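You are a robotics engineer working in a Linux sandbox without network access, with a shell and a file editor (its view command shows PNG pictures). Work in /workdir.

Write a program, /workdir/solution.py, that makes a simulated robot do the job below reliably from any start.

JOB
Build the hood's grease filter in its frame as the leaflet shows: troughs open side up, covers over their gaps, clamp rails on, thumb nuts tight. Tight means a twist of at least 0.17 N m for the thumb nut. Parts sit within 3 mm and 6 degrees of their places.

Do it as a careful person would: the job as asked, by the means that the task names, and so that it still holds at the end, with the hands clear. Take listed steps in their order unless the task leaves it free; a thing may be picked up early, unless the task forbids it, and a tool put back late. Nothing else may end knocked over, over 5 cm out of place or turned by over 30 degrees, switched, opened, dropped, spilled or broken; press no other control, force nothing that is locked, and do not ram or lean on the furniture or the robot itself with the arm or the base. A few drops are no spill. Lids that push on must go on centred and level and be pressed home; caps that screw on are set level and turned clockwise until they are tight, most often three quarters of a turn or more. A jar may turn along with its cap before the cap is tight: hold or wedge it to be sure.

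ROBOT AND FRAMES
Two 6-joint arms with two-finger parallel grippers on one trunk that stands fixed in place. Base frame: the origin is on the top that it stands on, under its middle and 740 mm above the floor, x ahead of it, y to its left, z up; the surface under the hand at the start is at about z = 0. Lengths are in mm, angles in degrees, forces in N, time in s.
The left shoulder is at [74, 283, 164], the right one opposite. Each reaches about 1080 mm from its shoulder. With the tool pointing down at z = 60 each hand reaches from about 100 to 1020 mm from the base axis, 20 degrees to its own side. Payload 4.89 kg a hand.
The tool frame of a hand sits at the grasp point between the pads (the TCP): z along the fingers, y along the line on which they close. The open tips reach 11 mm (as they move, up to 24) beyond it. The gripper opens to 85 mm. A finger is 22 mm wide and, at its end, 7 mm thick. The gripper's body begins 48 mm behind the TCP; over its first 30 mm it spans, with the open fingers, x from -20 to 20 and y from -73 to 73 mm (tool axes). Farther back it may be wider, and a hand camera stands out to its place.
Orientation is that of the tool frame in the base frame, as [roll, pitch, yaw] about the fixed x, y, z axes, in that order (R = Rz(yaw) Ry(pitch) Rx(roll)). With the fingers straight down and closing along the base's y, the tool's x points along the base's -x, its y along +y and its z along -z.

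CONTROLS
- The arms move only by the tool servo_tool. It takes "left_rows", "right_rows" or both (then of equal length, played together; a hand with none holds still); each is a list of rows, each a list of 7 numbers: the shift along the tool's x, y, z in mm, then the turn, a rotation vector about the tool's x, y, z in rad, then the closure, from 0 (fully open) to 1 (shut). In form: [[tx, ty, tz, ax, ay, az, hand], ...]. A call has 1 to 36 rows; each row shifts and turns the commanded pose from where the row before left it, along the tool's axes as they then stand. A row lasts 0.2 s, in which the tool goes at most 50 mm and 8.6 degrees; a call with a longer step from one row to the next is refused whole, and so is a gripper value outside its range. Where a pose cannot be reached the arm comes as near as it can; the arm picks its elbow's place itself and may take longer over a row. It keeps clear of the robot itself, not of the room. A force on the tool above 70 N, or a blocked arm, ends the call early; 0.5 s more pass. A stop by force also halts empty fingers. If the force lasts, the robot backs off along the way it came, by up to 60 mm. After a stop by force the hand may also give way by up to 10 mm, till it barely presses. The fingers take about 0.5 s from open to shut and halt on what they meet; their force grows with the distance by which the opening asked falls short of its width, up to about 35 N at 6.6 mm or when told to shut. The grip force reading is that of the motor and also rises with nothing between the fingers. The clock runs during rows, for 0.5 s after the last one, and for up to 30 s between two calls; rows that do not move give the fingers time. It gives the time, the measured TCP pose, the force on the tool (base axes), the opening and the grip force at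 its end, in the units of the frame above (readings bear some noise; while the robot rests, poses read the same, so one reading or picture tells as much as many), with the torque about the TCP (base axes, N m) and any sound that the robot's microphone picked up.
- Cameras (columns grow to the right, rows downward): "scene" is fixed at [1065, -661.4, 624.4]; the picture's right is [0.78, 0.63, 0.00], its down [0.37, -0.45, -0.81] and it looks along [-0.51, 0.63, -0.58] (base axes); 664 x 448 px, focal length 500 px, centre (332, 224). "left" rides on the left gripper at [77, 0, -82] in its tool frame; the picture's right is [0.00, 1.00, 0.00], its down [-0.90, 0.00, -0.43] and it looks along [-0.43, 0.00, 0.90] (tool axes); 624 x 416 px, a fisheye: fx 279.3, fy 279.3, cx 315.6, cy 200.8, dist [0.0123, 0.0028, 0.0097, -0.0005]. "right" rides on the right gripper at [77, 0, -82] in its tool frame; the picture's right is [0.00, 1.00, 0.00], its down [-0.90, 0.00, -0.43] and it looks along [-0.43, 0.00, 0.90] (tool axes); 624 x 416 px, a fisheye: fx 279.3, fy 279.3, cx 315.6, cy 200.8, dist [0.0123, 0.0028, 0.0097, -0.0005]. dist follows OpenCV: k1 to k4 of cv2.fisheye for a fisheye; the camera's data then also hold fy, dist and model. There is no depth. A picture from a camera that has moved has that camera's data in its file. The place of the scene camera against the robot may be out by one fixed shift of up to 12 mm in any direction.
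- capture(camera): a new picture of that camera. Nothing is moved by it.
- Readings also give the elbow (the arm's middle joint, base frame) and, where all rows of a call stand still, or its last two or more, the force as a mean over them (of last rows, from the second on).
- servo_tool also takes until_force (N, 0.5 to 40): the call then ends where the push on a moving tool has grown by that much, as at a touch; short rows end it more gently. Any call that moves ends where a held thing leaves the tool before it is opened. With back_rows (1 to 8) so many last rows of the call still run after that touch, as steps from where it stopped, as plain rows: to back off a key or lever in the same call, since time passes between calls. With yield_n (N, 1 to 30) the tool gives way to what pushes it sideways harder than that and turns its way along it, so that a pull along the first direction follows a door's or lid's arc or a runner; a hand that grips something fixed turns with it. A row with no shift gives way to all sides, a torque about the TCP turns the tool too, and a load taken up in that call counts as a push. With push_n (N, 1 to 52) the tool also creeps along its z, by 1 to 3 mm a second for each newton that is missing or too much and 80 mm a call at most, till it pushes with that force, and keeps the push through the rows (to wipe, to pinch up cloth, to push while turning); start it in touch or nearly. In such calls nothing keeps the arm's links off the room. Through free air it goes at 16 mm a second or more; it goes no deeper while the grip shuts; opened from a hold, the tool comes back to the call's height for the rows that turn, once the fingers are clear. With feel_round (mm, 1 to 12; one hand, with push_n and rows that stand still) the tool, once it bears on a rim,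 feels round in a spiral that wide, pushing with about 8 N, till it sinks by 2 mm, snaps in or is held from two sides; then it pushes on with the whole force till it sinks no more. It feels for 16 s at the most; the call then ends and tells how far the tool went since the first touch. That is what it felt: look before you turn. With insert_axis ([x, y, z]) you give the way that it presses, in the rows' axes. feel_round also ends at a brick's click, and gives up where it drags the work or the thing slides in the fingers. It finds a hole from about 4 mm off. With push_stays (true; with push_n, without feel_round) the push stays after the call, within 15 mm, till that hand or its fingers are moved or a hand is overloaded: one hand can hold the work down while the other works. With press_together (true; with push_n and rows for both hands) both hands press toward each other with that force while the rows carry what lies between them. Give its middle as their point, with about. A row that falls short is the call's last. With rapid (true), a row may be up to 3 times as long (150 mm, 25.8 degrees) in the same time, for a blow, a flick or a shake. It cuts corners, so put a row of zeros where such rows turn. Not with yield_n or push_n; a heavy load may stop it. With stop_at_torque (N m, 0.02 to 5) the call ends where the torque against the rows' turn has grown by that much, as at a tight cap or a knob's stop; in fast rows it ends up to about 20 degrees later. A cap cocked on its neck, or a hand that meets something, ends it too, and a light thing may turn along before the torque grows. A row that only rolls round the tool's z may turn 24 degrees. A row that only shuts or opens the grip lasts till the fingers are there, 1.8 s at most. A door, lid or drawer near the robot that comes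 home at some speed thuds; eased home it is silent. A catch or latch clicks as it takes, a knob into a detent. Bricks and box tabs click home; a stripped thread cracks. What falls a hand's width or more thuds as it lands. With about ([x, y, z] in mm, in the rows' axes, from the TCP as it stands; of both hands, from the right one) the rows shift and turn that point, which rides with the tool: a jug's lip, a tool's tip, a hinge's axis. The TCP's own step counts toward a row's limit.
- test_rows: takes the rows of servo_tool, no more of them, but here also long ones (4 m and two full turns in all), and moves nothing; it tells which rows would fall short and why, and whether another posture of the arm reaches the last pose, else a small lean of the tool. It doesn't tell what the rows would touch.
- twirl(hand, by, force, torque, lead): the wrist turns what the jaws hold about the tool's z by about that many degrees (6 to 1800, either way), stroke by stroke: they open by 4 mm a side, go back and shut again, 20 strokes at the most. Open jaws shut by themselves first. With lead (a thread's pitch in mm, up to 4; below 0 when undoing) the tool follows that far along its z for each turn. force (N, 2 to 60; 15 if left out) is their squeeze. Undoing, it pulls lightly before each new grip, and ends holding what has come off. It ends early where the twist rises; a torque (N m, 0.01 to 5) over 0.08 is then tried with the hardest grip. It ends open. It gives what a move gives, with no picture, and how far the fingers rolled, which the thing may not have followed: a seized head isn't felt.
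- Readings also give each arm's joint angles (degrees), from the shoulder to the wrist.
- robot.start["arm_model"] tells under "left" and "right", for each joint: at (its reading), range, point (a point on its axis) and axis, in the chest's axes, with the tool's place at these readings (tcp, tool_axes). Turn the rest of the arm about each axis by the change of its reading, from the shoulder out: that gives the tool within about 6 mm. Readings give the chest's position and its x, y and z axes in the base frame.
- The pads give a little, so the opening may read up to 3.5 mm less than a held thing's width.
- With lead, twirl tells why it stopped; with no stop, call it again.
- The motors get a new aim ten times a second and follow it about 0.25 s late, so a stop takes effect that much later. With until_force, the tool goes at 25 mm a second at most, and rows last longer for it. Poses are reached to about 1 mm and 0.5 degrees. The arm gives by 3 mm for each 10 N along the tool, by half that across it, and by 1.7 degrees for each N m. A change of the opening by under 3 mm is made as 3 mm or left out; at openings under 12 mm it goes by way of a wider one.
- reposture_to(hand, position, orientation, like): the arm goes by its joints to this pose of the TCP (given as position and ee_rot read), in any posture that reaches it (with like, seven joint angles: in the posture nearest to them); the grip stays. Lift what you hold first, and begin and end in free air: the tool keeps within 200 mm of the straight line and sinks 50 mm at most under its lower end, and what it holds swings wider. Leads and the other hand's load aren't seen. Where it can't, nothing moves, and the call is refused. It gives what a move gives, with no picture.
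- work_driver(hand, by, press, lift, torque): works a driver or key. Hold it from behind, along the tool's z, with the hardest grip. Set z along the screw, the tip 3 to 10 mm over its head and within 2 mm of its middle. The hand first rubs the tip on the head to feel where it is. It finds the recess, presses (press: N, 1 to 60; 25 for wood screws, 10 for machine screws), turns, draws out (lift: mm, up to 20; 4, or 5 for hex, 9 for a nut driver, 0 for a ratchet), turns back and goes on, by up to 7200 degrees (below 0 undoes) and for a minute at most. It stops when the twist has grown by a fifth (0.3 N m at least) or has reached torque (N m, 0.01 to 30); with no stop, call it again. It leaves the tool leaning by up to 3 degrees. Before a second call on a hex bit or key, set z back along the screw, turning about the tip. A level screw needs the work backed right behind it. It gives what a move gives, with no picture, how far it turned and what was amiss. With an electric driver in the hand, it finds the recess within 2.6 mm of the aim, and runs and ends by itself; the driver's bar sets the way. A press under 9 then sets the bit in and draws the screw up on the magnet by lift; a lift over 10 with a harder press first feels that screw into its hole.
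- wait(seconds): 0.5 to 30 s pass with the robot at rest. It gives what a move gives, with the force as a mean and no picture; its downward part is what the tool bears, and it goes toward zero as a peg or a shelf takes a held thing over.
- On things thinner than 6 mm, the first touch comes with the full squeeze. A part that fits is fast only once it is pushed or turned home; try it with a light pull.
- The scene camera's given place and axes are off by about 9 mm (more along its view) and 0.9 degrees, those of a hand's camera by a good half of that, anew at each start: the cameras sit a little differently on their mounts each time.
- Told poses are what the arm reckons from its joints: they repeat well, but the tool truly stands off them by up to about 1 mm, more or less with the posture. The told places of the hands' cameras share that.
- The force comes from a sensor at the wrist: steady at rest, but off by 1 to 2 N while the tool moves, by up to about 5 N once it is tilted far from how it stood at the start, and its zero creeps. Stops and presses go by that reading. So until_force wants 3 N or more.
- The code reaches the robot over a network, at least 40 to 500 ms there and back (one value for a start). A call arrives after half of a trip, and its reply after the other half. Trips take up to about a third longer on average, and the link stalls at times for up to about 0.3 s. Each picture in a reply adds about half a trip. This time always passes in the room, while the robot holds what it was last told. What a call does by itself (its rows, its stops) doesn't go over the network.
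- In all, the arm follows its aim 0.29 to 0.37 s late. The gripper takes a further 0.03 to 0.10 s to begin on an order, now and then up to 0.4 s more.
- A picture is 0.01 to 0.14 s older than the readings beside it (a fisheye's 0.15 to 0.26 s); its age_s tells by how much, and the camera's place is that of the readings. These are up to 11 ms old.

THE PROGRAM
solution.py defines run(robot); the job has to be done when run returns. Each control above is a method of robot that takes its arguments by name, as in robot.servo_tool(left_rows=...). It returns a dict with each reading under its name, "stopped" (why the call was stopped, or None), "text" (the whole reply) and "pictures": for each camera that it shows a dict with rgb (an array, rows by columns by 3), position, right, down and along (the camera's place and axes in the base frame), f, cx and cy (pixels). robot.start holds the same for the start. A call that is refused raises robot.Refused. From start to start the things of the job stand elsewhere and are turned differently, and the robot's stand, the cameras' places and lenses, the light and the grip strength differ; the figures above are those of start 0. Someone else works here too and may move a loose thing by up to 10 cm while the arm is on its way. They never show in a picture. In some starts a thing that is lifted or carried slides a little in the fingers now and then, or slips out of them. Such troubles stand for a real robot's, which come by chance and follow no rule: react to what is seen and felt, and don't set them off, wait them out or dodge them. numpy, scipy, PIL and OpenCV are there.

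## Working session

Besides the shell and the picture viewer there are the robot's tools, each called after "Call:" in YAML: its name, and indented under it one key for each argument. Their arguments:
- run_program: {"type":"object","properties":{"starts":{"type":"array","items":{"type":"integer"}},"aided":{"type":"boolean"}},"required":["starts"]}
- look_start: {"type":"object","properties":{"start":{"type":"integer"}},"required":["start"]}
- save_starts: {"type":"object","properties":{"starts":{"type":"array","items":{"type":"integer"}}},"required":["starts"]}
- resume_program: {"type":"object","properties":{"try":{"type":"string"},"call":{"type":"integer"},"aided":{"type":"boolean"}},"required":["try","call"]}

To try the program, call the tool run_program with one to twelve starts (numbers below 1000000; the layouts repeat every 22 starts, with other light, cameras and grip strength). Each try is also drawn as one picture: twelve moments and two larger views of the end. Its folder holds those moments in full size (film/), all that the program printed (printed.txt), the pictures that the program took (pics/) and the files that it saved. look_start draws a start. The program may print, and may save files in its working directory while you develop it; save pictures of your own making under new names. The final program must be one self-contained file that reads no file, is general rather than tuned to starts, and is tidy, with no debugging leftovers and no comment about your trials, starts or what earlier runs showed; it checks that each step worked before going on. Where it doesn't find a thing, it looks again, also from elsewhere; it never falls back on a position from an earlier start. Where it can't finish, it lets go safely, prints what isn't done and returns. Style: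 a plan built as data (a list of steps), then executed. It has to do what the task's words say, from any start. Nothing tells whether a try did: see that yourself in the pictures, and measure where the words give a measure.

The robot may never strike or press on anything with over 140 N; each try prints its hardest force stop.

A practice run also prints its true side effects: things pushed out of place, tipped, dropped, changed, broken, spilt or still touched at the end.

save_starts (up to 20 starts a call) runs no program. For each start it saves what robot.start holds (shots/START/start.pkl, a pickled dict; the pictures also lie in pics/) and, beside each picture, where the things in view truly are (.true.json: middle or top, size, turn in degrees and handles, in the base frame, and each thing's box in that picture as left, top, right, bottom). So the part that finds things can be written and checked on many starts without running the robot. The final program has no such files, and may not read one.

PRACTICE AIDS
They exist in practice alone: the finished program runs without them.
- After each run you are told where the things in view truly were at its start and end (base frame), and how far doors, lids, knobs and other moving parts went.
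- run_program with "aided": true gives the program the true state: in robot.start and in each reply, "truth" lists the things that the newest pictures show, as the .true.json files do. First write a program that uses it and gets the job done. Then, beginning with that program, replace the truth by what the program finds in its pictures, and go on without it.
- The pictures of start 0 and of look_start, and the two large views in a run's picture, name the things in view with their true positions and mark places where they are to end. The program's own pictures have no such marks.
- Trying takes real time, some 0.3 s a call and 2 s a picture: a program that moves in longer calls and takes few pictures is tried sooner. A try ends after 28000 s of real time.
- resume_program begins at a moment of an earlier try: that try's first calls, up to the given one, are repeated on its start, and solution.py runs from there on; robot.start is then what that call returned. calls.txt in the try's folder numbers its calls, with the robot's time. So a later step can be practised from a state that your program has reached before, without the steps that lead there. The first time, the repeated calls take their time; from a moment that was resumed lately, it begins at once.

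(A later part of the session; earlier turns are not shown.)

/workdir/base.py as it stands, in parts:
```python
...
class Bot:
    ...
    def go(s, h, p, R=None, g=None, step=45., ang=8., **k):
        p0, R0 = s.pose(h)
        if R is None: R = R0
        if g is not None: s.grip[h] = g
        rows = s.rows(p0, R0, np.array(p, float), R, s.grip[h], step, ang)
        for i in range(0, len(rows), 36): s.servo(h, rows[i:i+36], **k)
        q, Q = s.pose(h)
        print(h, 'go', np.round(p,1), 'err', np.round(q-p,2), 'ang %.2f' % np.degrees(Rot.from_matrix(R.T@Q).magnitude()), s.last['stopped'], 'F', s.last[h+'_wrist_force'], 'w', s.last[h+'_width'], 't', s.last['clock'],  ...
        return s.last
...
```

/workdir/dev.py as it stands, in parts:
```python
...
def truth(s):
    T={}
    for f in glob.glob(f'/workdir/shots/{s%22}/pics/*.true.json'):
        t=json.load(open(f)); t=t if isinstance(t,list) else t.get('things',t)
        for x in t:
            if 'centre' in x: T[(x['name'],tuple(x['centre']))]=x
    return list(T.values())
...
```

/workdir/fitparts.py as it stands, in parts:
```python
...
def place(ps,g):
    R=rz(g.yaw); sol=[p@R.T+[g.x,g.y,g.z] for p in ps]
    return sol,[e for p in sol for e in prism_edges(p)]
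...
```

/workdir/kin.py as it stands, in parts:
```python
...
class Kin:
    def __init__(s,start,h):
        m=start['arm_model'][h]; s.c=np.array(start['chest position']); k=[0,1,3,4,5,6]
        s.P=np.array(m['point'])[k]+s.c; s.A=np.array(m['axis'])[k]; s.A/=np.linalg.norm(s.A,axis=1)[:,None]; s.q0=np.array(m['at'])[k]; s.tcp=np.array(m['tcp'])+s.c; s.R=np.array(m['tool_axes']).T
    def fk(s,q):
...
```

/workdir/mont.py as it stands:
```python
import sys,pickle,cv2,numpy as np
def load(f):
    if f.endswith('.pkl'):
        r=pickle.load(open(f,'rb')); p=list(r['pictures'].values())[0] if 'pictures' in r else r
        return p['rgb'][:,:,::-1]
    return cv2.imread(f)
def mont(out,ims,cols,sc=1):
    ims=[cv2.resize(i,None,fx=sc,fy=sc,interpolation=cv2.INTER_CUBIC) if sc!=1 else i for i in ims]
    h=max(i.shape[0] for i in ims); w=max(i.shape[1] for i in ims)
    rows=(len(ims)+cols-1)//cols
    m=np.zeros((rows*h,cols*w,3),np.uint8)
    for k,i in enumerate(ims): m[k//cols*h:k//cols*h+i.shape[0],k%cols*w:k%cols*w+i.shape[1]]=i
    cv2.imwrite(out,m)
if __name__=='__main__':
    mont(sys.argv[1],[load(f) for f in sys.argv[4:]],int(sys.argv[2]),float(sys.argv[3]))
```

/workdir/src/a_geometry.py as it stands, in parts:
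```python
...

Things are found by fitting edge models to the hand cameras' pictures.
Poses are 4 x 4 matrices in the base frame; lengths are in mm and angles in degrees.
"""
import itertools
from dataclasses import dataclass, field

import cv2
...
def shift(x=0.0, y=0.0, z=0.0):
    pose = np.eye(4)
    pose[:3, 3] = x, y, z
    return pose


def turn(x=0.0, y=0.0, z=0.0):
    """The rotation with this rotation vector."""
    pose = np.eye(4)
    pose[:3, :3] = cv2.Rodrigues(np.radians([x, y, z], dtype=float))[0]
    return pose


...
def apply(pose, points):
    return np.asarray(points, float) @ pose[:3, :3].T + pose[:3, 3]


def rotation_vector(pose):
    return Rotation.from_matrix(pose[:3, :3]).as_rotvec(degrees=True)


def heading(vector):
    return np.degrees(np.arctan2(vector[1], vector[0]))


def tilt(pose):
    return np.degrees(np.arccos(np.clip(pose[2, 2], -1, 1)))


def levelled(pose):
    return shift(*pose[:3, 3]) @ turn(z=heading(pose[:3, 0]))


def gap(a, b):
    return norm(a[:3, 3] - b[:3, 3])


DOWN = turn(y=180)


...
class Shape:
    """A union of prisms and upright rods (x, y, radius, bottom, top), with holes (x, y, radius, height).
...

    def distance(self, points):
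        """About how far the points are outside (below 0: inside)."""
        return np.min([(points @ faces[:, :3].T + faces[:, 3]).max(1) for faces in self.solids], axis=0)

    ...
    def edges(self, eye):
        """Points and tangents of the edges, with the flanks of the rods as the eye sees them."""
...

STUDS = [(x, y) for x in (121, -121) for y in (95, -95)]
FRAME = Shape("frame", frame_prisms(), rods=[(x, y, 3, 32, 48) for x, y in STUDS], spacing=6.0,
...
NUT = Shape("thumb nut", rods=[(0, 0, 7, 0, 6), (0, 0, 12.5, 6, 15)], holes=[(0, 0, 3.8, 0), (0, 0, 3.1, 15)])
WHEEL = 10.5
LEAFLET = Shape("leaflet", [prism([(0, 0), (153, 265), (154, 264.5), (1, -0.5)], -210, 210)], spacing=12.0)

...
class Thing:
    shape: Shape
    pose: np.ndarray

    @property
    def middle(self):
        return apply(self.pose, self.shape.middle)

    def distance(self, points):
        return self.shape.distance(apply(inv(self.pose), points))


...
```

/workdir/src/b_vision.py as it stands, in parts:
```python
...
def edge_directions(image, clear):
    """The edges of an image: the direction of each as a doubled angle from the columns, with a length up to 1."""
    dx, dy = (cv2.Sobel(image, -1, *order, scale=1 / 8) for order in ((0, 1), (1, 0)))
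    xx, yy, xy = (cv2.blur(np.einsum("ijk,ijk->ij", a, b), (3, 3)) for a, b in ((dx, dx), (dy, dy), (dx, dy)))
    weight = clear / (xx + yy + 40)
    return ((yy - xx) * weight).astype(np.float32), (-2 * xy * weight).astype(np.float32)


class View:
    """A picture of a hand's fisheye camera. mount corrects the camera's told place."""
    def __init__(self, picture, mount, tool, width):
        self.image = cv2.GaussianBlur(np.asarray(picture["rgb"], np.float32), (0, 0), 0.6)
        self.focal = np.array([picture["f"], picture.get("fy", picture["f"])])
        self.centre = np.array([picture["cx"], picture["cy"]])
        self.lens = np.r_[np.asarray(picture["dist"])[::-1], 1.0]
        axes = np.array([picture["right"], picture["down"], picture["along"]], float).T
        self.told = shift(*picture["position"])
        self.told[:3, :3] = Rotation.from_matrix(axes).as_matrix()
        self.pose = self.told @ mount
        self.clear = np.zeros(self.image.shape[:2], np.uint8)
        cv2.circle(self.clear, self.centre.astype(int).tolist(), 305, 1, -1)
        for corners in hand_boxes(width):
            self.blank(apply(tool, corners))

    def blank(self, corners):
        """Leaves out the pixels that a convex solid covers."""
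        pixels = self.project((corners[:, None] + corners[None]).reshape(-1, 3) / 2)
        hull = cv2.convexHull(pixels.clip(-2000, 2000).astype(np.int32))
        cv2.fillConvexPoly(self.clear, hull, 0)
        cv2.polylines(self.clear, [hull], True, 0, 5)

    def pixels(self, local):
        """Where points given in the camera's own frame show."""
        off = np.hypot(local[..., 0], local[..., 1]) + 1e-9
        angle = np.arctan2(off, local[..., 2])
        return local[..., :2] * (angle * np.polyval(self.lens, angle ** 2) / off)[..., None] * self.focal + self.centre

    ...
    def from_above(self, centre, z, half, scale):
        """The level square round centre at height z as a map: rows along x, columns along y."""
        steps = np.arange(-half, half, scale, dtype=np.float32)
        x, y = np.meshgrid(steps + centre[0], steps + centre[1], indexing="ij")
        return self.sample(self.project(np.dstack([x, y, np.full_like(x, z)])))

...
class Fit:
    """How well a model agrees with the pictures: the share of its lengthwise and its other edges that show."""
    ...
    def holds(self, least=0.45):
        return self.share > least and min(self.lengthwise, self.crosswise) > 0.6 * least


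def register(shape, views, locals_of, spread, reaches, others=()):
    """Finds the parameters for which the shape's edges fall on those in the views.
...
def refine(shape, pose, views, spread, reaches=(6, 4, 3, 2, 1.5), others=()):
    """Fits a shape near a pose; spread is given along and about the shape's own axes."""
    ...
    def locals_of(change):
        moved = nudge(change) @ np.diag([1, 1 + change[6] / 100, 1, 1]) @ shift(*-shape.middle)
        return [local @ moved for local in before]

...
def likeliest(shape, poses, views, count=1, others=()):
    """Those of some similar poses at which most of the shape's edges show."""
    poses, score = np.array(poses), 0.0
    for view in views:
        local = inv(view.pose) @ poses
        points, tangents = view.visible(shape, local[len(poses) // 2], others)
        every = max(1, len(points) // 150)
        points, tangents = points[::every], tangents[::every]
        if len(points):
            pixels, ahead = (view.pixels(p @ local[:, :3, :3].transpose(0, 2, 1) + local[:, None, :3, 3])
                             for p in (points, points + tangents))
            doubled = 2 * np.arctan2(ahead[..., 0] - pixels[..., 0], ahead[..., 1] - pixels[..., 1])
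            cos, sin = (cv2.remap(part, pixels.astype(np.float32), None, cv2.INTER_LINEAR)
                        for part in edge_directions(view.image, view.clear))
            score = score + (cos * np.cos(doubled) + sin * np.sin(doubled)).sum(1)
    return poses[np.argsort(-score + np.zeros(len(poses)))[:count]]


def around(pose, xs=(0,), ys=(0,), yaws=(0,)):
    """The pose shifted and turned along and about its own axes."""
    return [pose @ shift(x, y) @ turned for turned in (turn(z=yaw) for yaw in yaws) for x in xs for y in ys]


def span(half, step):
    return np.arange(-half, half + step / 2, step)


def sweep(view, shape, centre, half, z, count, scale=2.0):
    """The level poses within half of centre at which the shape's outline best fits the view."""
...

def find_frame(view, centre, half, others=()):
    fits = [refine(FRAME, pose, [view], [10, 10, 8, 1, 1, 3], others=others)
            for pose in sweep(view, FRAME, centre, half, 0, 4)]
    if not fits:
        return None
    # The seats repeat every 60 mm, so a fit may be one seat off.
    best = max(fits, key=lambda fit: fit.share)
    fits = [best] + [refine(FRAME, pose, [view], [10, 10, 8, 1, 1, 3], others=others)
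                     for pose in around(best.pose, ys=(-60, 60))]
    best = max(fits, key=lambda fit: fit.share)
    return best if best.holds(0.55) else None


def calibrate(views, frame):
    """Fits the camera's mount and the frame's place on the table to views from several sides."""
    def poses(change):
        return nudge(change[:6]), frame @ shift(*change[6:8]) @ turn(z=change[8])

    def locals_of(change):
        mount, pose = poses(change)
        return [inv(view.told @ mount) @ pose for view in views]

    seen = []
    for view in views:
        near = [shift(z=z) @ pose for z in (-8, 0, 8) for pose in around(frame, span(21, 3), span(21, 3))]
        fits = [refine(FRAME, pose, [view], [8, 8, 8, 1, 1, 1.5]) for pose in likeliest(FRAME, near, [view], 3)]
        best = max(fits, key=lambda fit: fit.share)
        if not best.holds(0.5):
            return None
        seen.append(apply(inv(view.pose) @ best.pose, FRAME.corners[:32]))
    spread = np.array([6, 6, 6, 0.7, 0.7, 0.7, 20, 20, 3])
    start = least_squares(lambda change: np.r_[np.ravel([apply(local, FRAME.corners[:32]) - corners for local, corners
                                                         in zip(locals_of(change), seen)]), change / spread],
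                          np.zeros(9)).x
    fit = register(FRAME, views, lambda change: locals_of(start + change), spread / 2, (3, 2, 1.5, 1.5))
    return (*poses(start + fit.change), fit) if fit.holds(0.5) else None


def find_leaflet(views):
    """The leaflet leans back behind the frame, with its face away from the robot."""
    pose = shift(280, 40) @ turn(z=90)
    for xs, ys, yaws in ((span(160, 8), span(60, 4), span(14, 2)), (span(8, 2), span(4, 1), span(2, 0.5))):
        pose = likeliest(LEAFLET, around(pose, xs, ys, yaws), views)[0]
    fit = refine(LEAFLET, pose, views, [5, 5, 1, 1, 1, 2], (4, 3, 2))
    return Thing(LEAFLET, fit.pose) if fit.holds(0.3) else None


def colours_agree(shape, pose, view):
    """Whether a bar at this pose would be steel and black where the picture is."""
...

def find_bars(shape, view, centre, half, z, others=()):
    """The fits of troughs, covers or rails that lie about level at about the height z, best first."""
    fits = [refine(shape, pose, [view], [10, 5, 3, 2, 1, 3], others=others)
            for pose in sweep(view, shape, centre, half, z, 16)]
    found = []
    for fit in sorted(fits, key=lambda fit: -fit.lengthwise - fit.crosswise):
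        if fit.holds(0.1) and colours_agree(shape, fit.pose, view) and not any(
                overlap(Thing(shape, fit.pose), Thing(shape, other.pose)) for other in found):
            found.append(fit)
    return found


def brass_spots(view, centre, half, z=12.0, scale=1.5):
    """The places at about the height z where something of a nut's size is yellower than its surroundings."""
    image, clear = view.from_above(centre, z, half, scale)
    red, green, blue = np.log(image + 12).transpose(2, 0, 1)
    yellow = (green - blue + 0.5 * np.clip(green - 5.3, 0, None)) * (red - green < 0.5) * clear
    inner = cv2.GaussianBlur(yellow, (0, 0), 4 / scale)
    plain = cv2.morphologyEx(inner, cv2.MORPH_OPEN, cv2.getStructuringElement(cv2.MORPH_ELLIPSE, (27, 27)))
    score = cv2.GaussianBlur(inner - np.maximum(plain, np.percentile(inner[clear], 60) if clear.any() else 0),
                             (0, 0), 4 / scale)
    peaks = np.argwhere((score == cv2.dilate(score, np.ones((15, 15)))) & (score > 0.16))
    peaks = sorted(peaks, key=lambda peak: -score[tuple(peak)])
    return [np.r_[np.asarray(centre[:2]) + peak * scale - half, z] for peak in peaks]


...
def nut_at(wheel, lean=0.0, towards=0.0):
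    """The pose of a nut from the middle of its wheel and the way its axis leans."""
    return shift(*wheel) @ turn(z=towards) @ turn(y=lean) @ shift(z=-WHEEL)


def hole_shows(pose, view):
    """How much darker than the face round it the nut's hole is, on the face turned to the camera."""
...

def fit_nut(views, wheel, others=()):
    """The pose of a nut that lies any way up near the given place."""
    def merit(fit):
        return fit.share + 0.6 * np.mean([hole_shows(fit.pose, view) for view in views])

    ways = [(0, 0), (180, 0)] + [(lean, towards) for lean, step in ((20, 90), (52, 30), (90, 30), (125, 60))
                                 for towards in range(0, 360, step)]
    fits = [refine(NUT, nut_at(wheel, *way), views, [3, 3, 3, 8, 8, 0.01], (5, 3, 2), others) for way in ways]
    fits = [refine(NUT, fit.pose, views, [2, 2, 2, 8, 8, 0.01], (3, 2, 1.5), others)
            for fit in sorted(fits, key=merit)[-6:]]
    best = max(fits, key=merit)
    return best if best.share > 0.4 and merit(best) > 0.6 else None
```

View /workdir/view/a.png

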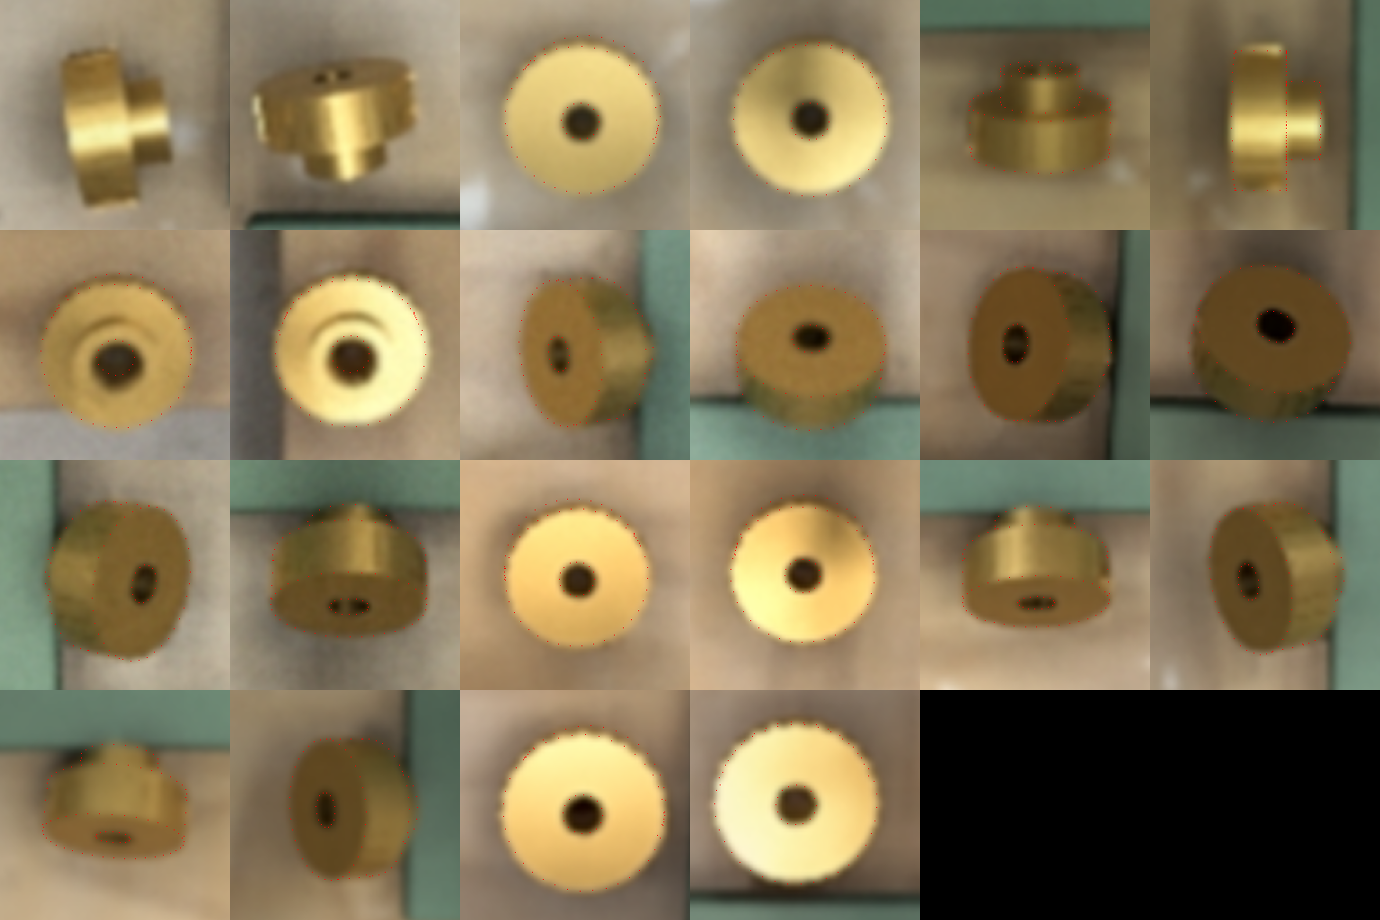

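```bash
cd /workdir; python3 - <<'EOF'
s=open('src/a_geometry.py').read()
s=s.replace("import itertools\nfrom dataclasses import dataclass, field\n","import copy\nfrom dataclasses import dataclass\nfrom functools import cached_property\n")
s=s.replace('''DOWN = turn(y=180)
''','''def wrapped(angle):
    return (angle + 180) % 360 - 180


DOWN = turn(y=180)


def tool_at(position, yaw=0.0, swing=(0.0, 0.0, 0.0)):
    """A tool pose that points down but for its swing; at yaw 0 the camera is on the robot's side."""
    return shift(*position) @ turn(*swing) @ turn(z=yaw) @ DOWN


def yaw_and_swing(tool):
    axis = np.cross([0, 0, -1], tool[:3, 2])
    swing = axis * (180 - tilt(tool)) / (norm(axis) + 1e-9)
    return heading((turn(*-swing) @ tool @ DOWN)[:3, 0]), swing
''')
s=s.replace('''    def distance(self, points):
        """About how far''','''    def holding(self, shape, pose):
        """This shape with another lying in it, which hides some of its edges."""
        loaded = copy.copy(self)
        loaded.solids = self.solids + [faces @ inv(pose) for faces in shape.solids]
        return loaded

    def distance(self, points):
        """About how far''')
s=s.replace('''WHEEL = 10.5
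''','''WHEEL = 10.5  # the middle of a nut's wheel above the end of its boss
STUD = Shape("stud", rods=[(0, 0, 3, 38, 48)], faint=lambda x, y, z, lengthwise: z < 40)
''')
s=s.replace('''    shape: Shape
    pose: np.ndarray

''','''    shape: Shape
    pose: np.ndarray
    sure: float = 1.0

''')
open('src/a_geometry.py','w').write(s)

s=open('src/b_vision.py').read()
s=s.replace('''    def blank(self, corners):''','''    @cached_property
    def directions(self):
        return edge_directions(self.image, self.clear)

    def blank(self, corners):''')
s=s.replace('''            cos, sin = (cv2.remap(part, pixels.astype(np.float32), None, cv2.INTER_LINEAR)
                        for part in edge_directions(view.image, view.clear))
''','''            cos, sin = (cv2.remap(part, pixels.astype(np.float32), None, cv2.INTER_LINEAR) for part in view.directions)
''')
a=s.index('def around('); b=s.index('def span(')
s=s[:a]+'''def around(pose, xs=(0,), ys=(0,), zs=(0,), yaws=(0,)):
    """The pose shifted and turned along and about its own axes."""
    return [pose @ shift(x, y, z) @ turned for turned in (turn(z=yaw) for yaw in yaws) for z in zs for x in xs for y in ys]


'''+s[b:]
a=s.index('def find_frame('); b=s.index('def calibrate(')
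s=s[:a]+'''def best_fit(fits):
    return max(fits, key=lambda fit: fit.lengthwise + fit.crosswise, default=Fit(np.zeros(0)))


def on_bench(pose):
    return shift(z=-pose[2, 3]) @ levelled(pose)


def find_frame(shape, view, centre, half, others=()):
    def fit(poses):
        return best_fit(refine(shape, pose, [view], [10, 10, 8, 1, 1, 3], others=others) for pose in poses)

    best = fit(sweep(view, shape, centre, half, 0, 5))
    if best.pose is None:
        return None
    # The seats repeat every 60 mm, so a fit may be one seat off.
    best = fit(around(best.pose, ys=(-60, 0, 60)))
    return on_bench(best.pose) if best.holds(0.5) else None


'''+s[b:]
s=s.replace("def calibrate(views, frame):","def calibrate(views, shape, frame):")
a=s.index('    seen = []'); b=s.index('def find_leaflet(')
s=s[:a]+'''    corners, seen = shape.corners[:32], []
    for view in views:
        near = likeliest(shape, around(frame, span(24, 3), span(24, 3), span(12, 6)), [view], 4)
        best = best_fit(refine(shape, pose, [view], [8, 8, 8, 1, 1, 1.5]) for pose in near)
        if not best.holds(0.5):
            return None
        seen.append(apply(inv(view.pose) @ best.pose, corners))
    spread = np.array([6, 6, 6, 0.7, 0.7, 0.7, 20, 20, 3])
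    start = least_squares(lambda change: np.r_[np.ravel([apply(local, corners) for local in locals_of(change)])
                                               - np.ravel(seen), change / spread], np.zeros(9)).x
    fit = register(shape, views, lambda change: locals_of(start + change), spread / 2, (3, 2, 1.5, 1.5))
    return poses(start + fit.change) if fit.holds(0.55) else None


'''+s[b:]
s=s.replace("around(pose, xs, ys, yaws), views)","around(pose, xs, ys, yaws=yaws), views)")
s=s.replace("return Thing(LEAFLET, fit.pose) if fit.holds(0.3) else None","return fit.pose if fit.holds(0.3) else None")
a=s.index('def find_bars('); b=s.index('def brass_spots(')
s=s[:a]+'''def rolled(shape, pose, rolls):
    return [pose @ shift(*shape.middle) @ turn(x=roll) @ shift(*-shape.middle) for roll in rolls]


def find_bars(shape, view, centre, half, z):
    """The troughs, covers or rails that may lie at about the height z."""
    things = []
    for pose in sweep(view, shape, centre, half, z, 16):
        if colours_agree(shape, pose, view):
            fit = refine(shape, pose, [view], [10, 5, 3, 1, 1, 3])
            if not fit.holds(0.65):
                fit = best_fit([fit] + [refine(shape, start, [view], [10, 5, 4, 3, 2, 3])
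                                        for start in rolled(shape, pose, (-11, 11))])
            if fit.holds(0.4):
                things.append(Thing(shape, fit.pose, (fit.lengthwise + fit.crosswise) / 2))
    return things


def fit_bar(shape, pose, views, others=()):
    """Fits a trough, cover or rail from close by; it is taken as level unless a tilt fits clearly better."""
    def fit(starts, spread):
        return best_fit(refine(shape, near, views, spread, others=others) for start in starts for near in likeliest(
            shape, around(start, span(12, 2), span(6, 1.5), span(4, 4), span(2, 1)), views, 2, others))

    level = fit([levelled(pose)], [5, 5, 4, 0.02, 0.02, 3])
    tilted = fit([pose] + rolled(shape, levelled(pose), (-11, 11)), [5, 5, 4, 3, 3, 3])
    return tilted if tilt(tilted.pose) > 2.5 and tilted.share > level.share + 0.08 else level


def green(colours):
    return colours[..., 1] > 1.12 * colours[..., 0] + 4


def free_board(view, centre, half=260, scale=4.0):
    """The middle of the widest bare stretch of green board, if there is room to turn a nut over."""
    image, clear = view.from_above(centre, BOARD, half, scale)
    room = cv2.distanceTransform(np.pad(green(image) & clear, 1).astype(np.uint8), cv2.DIST_L2, 5)[1:-1, 1:-1] * scale
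    spot = np.array(np.unravel_index(room.argmax(), room.shape)) * scale - half + centre[:2]
    return np.r_[spot, BOARD] if room.max() > 50 else None


'''+s[b:]
a=s.index('def fit_nut(')
s=s[:a]+'''def fit_nut(views, wheel, others=()):
    """The pose of a nut that lies any way up near the given place."""
    def merit(fit):
        sunk = max(0, -apply(fit.pose, NUT.corners)[:, 2].min() - 1.5)
        return fit.share + 0.6 * np.mean([hole_shows(fit.pose, view) for view in views]) - 0.08 * sunk

    ways = [(0, 0), (180, 0)] + [(lean, towards) for lean, step in ((20, 90), (52, 30), (90, 20), (125, 60))
                                 for towards in range(0, 360, step)]
    offsets = np.array(around(np.eye(4), span(3, 1.5), span(3, 1.5), span(6, 2)))
    fits = [refine(NUT, likeliest(NUT, offsets @ nut_at(wheel, *way), views, 1, others)[0], views,
                   [2, 2, 2, 8, 8, 0.01], (3, 2), others) for way in ways]
    best = max((refine(NUT, fit.pose, views, [2, 2, 2, 8, 8, 0.01], (3, 2, 1.5), others)
                for fit in sorted(fits, key=merit)[-6:]), key=merit)
    return best if best.share > 0.4 and merit(best) > 0.6 else None
'''
open('src/b_vision.py','w').write(s)
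s=open('src/a_geometry.py').read()
s=s.replace("STUDS = [(x","BOARD = 8.0  # the height of the boards that the parts lie on\nSTUDS = [(x")
open('src/a_geometry.py','w').write(s)
EOF
cat > src/c_arm.py <<'EOF'


# ---------------------------------------------------------------- the arms

class Trouble(Exception):
    """Something did not go as planned; the step is begun afresh."""


@dataclass
class Load:
    """What a hand holds: its pose in the tool frame, and the tool's pose when it was taken."""
    shape: Shape
    pose: np.ndarray
    taken_at: np.ndarray
    width: float


class Arm:
    def __init__(self, robot, side, readings):
        self.robot, self.side, self.readings = robot, side, readings
        self.sign = 1 if side == "left" else -1
        self.closure = 0.0
        self.mount = None
        self.load = None
        self.leaflet = None
        model, chest = robot.start["arm_model"][side], np.array(robot.start["chest position"], float)
        self.moving = [low < high for low, high in model["range"]]
        self.limits, self.zero, pivots, axes = (np.array(model[key], float)[self.moving]
                                                for key in ("range", "at", "point", "axis"))
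        self.pivots, self.axes = pivots + chest, axes / norm(axes, axis=1, keepdims=True)
        self.tool = shift(*(model["tcp"] + chest))
        self.tool[:3, :3] = Rotation.from_matrix(np.array(model["tool_axes"]).T).as_matrix()

    # readings

    def reading(self, name):
        return np.array(self.readings[f"{self.side}_{name}"], float)

    @property
    def pose(self):
        roll, pitch, yaw = self.reading("ee_rot")
        return shift(*self.reading("position")) @ turn(z=yaw) @ turn(y=pitch) @ turn(x=roll)

    @property
    def angles(self):
        return self.reading("joint angles")[self.moving]

    @property
    def width(self):
        return float(self.reading("width"))

    @property
    def held(self):
        return [Thing(self.load.shape, self.pose @ self.load.pose)] if self.load else []

    def look(self):
        picture = self.robot.capture(camera=self.side)["pictures"][self.side]
        return View(picture, np.eye(4) if self.mount is None else self.mount, self.pose, self.width)

    # where the links would be

    def links(self, angles):
        """The joints' pivots and axes, and the tool's pose, at these angles."""
        pose, pivots, axes = np.eye(4), [], []
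        for pivot, axis, angle in zip(self.pivots, self.axes, angles - self.zero):
            pivots.append(apply(pose, pivot))
            axes.append(pose[:3, :3] @ axis)
            pose = pose @ shift(*pivot) @ turn(*axis * angle) @ shift(*-pivot)
        return np.array(pivots), np.array(axes), pose @ self.tool

    def angles_for(self, tool, angles=None):
        """The joint angles for a tool pose in the present posture, or None if it is out of reach."""
        angles = (self.angles if angles is None else angles).copy()
        for _ in range(40):
            pivots, axes, now = self.links(angles)
            error = np.r_[tool[:3, 3] - now[:3, 3], 300 * np.radians(rotation_vector(tool @ inv(now)))]
            if norm(error) < 1:
                angles[-1] = wrapped(angles[-1])
                return angles if (angles > self.limits[:, 0] + 3).all() and (angles < self.limits[:, 1] - 3).all() else None
            rates = np.vstack([np.cross(axes, now[:3, 3] - pivots).T, 300 * axes.T])
            step = np.degrees(rates.T @ np.linalg.solve(rates @ rates.T + 100 * np.eye(6), error))
            angles += step * min(1, 25 / abs(step[:-1]).max(initial=1), 60 / (abs(step[-1]) + 1))
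        return None

    def balls(self, angles):
        """Balls that fill the arm from the shoulder to the gripper's body and camera: middles and radii."""
        (base, shoulder, elbow, wrist1, wrist2, wrist3), _, tool = self.links(angles)
        inward = (shoulder - base) / norm(shoulder - base)
        rods = [(shoulder - 100 * inward, shoulder + 20 * inward, 60), (shoulder, elbow + 131 * inward, 50),
                (elbow, wrist1, 38), (wrist1, wrist2, 44), (wrist2, wrist3, 44), (wrist3, apply(tool, [0, 0, -110]), 42),
                (*apply(tool, [[0, -50, -60], [0, 50, -60]]), 23), (*apply(tool, [[77, 0, -82], [40, 0, -130]]), 22)]
        return (np.vstack([np.linspace(a, b, 20) for a, b, _ in rods]), np.repeat([rod[2] for rod in rods], 20))

    def leaflet_room(self, angles):
        if self.leaflet is None:
            return np.inf
        middles, radii = self.balls(angles)
        local = apply(inv(self.leaflet @ turn(x=60)), middles)
        return (norm(local - local.clip([-210, 0, 0], [210, 306, 0]), axis=1) - radii).min()

    def ease(self, tool):
        """How well the arm can stand at this pose: mainly its room to the leaflet and the bench, in mm."""
        angles = self.angles_for(tool)
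        if angles is None:
            return -1000.0
        middles, radii = self.balls(angles)
        bench = (middles[:, 2] - radii).min() - BOARD
        return (min(self.leaflet_room(angles), 25) + 3 * min(bench - 20, 0) - max(abs(angles[-1]) - 160, 0)
                - 0.02 * abs(angles[-1] - self.angles[-1]))

    # moving

    def servo(self, rows, **options):
        """Plays the rows; returns why they were stopped, or None."""
        for first in range(0, len(rows), 36):
            batch = [[float(value) for value in row] for row in rows[first:first + 36]]
            self.readings.update(self.robot.servo_tool(**{f"{self.side}_rows": batch}, **options))
            if self.load and self.width < self.load.width - 4:
                name, self.load = self.load.shape.name, None
                raise Trouble(f"the {name} has left the {self.side} hand")
            if self.readings["stopped"]:
                return self.readings["stopped"]
        return None

    def still(self):
        return [0, 0, 0, 0, 0, 0, self.closure]

    def rows_through(self, goals, stride):
        """Straight ways from pose to pose that keep the wrist in its range, slow where the leaflet is near."""
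        rows, start, angles = [], self.pose, self.angles
        for goal in goals:
            reached = self.angles_for(goal, angles)
            if reached is None:
                raise Trouble(f"the {self.side} arm cannot reach {goal[:3, 3].round()}")
            (yaw, swing), (goal_yaw, goal_swing) = yaw_and_swing(start), yaw_and_swing(goal)
            rough = self.sign * ((reached - angles)[-1] - (reached - angles)[0])
            spin = rough + wrapped(goal_yaw - yaw - rough)

            def between(share):
                return tool_at(start[:3, 3] + share * (goal - start)[:3, 3], yaw + share * spin,
                               swing + share * (goal_swing - swing))

            count = int(max(gap(start, goal) / stride, (abs(spin) + norm(goal_swing - swing)) / 8.3)) + 1
            last = start
            for index in range(count):
                found = self.angles_for(between((index + 1) / count), angles)
                angles = angles if found is None else found
                parts = int(gap(start, goal) / count / 16) + 1 if self.leaflet_room(angles) < 5 else 1
                for part in range(parts):
                    pose = between((index + (part + 1) / parts) / count)
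                    step, last = inv(last) @ pose, pose
                    rows.append([*step[:3, 3], *np.radians(rotation_vector(step)), self.closure])
            start, angles = goal, reached
        return rows

    def move(self, *goals, opening=None, stride=45.0):
        """Goes through free air by way of these poses, and comes to rest at the last."""
        if opening is not None:
            self.closure = 1 - opening / 85.2
        stopped = self.servo(self.rows_through(goals, stride) + [self.still()])
        if not stopped and gap(self.pose, goals[-1]) > 5:
            stopped = self.servo(self.rows_through(goals[-1:], stride) + [self.still()])
        if stopped or gap(self.pose, goals[-1]) > 5:
            raise Trouble(f"the {self.side} arm fell short of {goals[-1][:3, 3].round()}: {stopped}")

    def travel(self, goal, height=115.0, opening=None):
        """Goes up to the height, across, and down to the goal."""
        def raised(pose):
            return shift(z=max(0, height - pose[2, 3])) @ pose

        if opening is not None and self.pose[2, 3] < height - 10:
            self.move(raised(self.pose))
        up = [raised(self.pose)] if self.pose[2, 3] < height - 3 else []
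        down = [raised(goal)] if goal[2, 3] < height - 3 else []
        self.move(*up, *down, goal, opening=opening)

    def align(self, goal, within=0.5):
        for _ in range(3):
            if gap(self.pose, goal) < within and norm(rotation_vector(inv(self.pose) @ goal)) < 0.3:
                return
            self.move(goal, stride=20)

    def feel_towards(self, goal, force=5.0):
        """Goes slowly to the goal or to a touch on the way; returns how far short it is."""
        self.servo(self.rows_through([goal], 3.5), until_force=force)
        return gap(self.pose, goal)

    def set_opening(self, opening):
        self.closure = 1 - opening / 85.2
        self.servo([self.still()])

    def let_go(self, opening):
        self.load = None
        self.set_opening(opening)

    def roll(self, angle, rate, lead=0.0, **options):
        """Rolls the tool about its own z; returns the angle that it turned, and whether it was stopped."""
        count = int(abs(angle) / rate) + 1
        before = self.angles[-1]
        stopped = self.servo([[0, 0, lead * angle / 360 / count, 0, 0, np.radians(angle / count), self.closure]] * count,
                             **options)
        return -self.sign * (self.angles[-1] - before), bool(stopped)
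EOF
cat > t2.py <<'EOF'
from dev import *
LF={0:(182,70,83),3:(179,67,91),5:(183,67,96),6:(179,46,89),8:(177,117,89),9:(187,-10,91),10:(185,-19,91),11:(210,59,85),12:(185,81,92),14:(184,-24,92),15:(187,37,85),18:(174,-23,94)}
class R: pass
for s,(x,y,a) in LF.items():
    r=R(); r.start=pickle.load(open(f'shots/{s}/start.pkl','rb')); o=[]; fr=[x for x in truth(s) if 'frame' in x['name']][0]['centre']
    for side in('left','right'):
        A=Arm(r,side,r.start); A.leaflet=shift(x,y)@turn(z=a)@shift(0,-97); g=A.sign
        f=lambda p,yaw=0:(lambda q:None if q is None else round(A.leaflet_room(q)))(A.angles_for(tool_at(p,yaw)))
        o.append([round(A.leaflet_room(A.angles))]+[f(p) for p in((470,g*380,430),(450,g*340,450),(400,g*330,450),(510,g*300,300),(560,g*300,300))]+[f((fr[0],fr[1]-g*17,220),-g*90),f((fr[0]-40,fr[1],300),-g*180)])
    print(s,o)
t=time.time(); rows=A.rows_through([tool_at((500,0,100),170)],45); print(len(rows),time.time()-t)
EOF
python3 t2.py
```

```text
0 [[35, 29, 43, 49, 46, 36, 81, 98], [116, 80, 83, 84, 90, 90, 118, 136]]
3 [[31, -2, 13, 24, 16, 5, 68, 85], [105, 85, 90, 90, 98, 98, 142, 161]]
5 [[47, -13, 0, 11, 3, -7, 40, 56], [151, 95, 101, 101, 110, 109, 123, 148]]
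6 [[45, 10, 23, 30, 27, 17, 83, 100], [96, 64, 70, 70, 79, 79, 126, 146]]
8 [[61, 2, 17, 27, 20, 9, 64, 74], [137, 127, 129, 130, 135, 135, 157, 181]]
9 [[46, 42, 50, 51, 61, 54, 93, 113], [36, 35, 45, 46, 51, 43, 86, 106]]
10 [[60, 47, 54, 55, 65, 60, 104, 123], [60, 30, 40, 41, 44, 36, 88, 107]]
11 [[72, 50, 65, 69, 68, 58, 103, 118], [121, 85, 91, 91, 100, 100, 111, 136]]
12 [[25, 0, 15, 26, 18, 7, 54, 68], [133, 101, 106, 106, 113, 114, 131, 154]]
14 [[79, 48, 55, 55, 65, 63, 101, 120], [62, 28, 40, 42, 43, 34, 84, 104]]
15 [[31, 33, 47, 51, 50, 40, 95, 112], [91, 55, 61, 61, 70, 70, 104, 125]]
18 [[72, 38, 44, 45, 54, 54, 97, 115], [55, 26, 37, 40, 41, 32, 89, 108]]
21 0.0166168212890625
```

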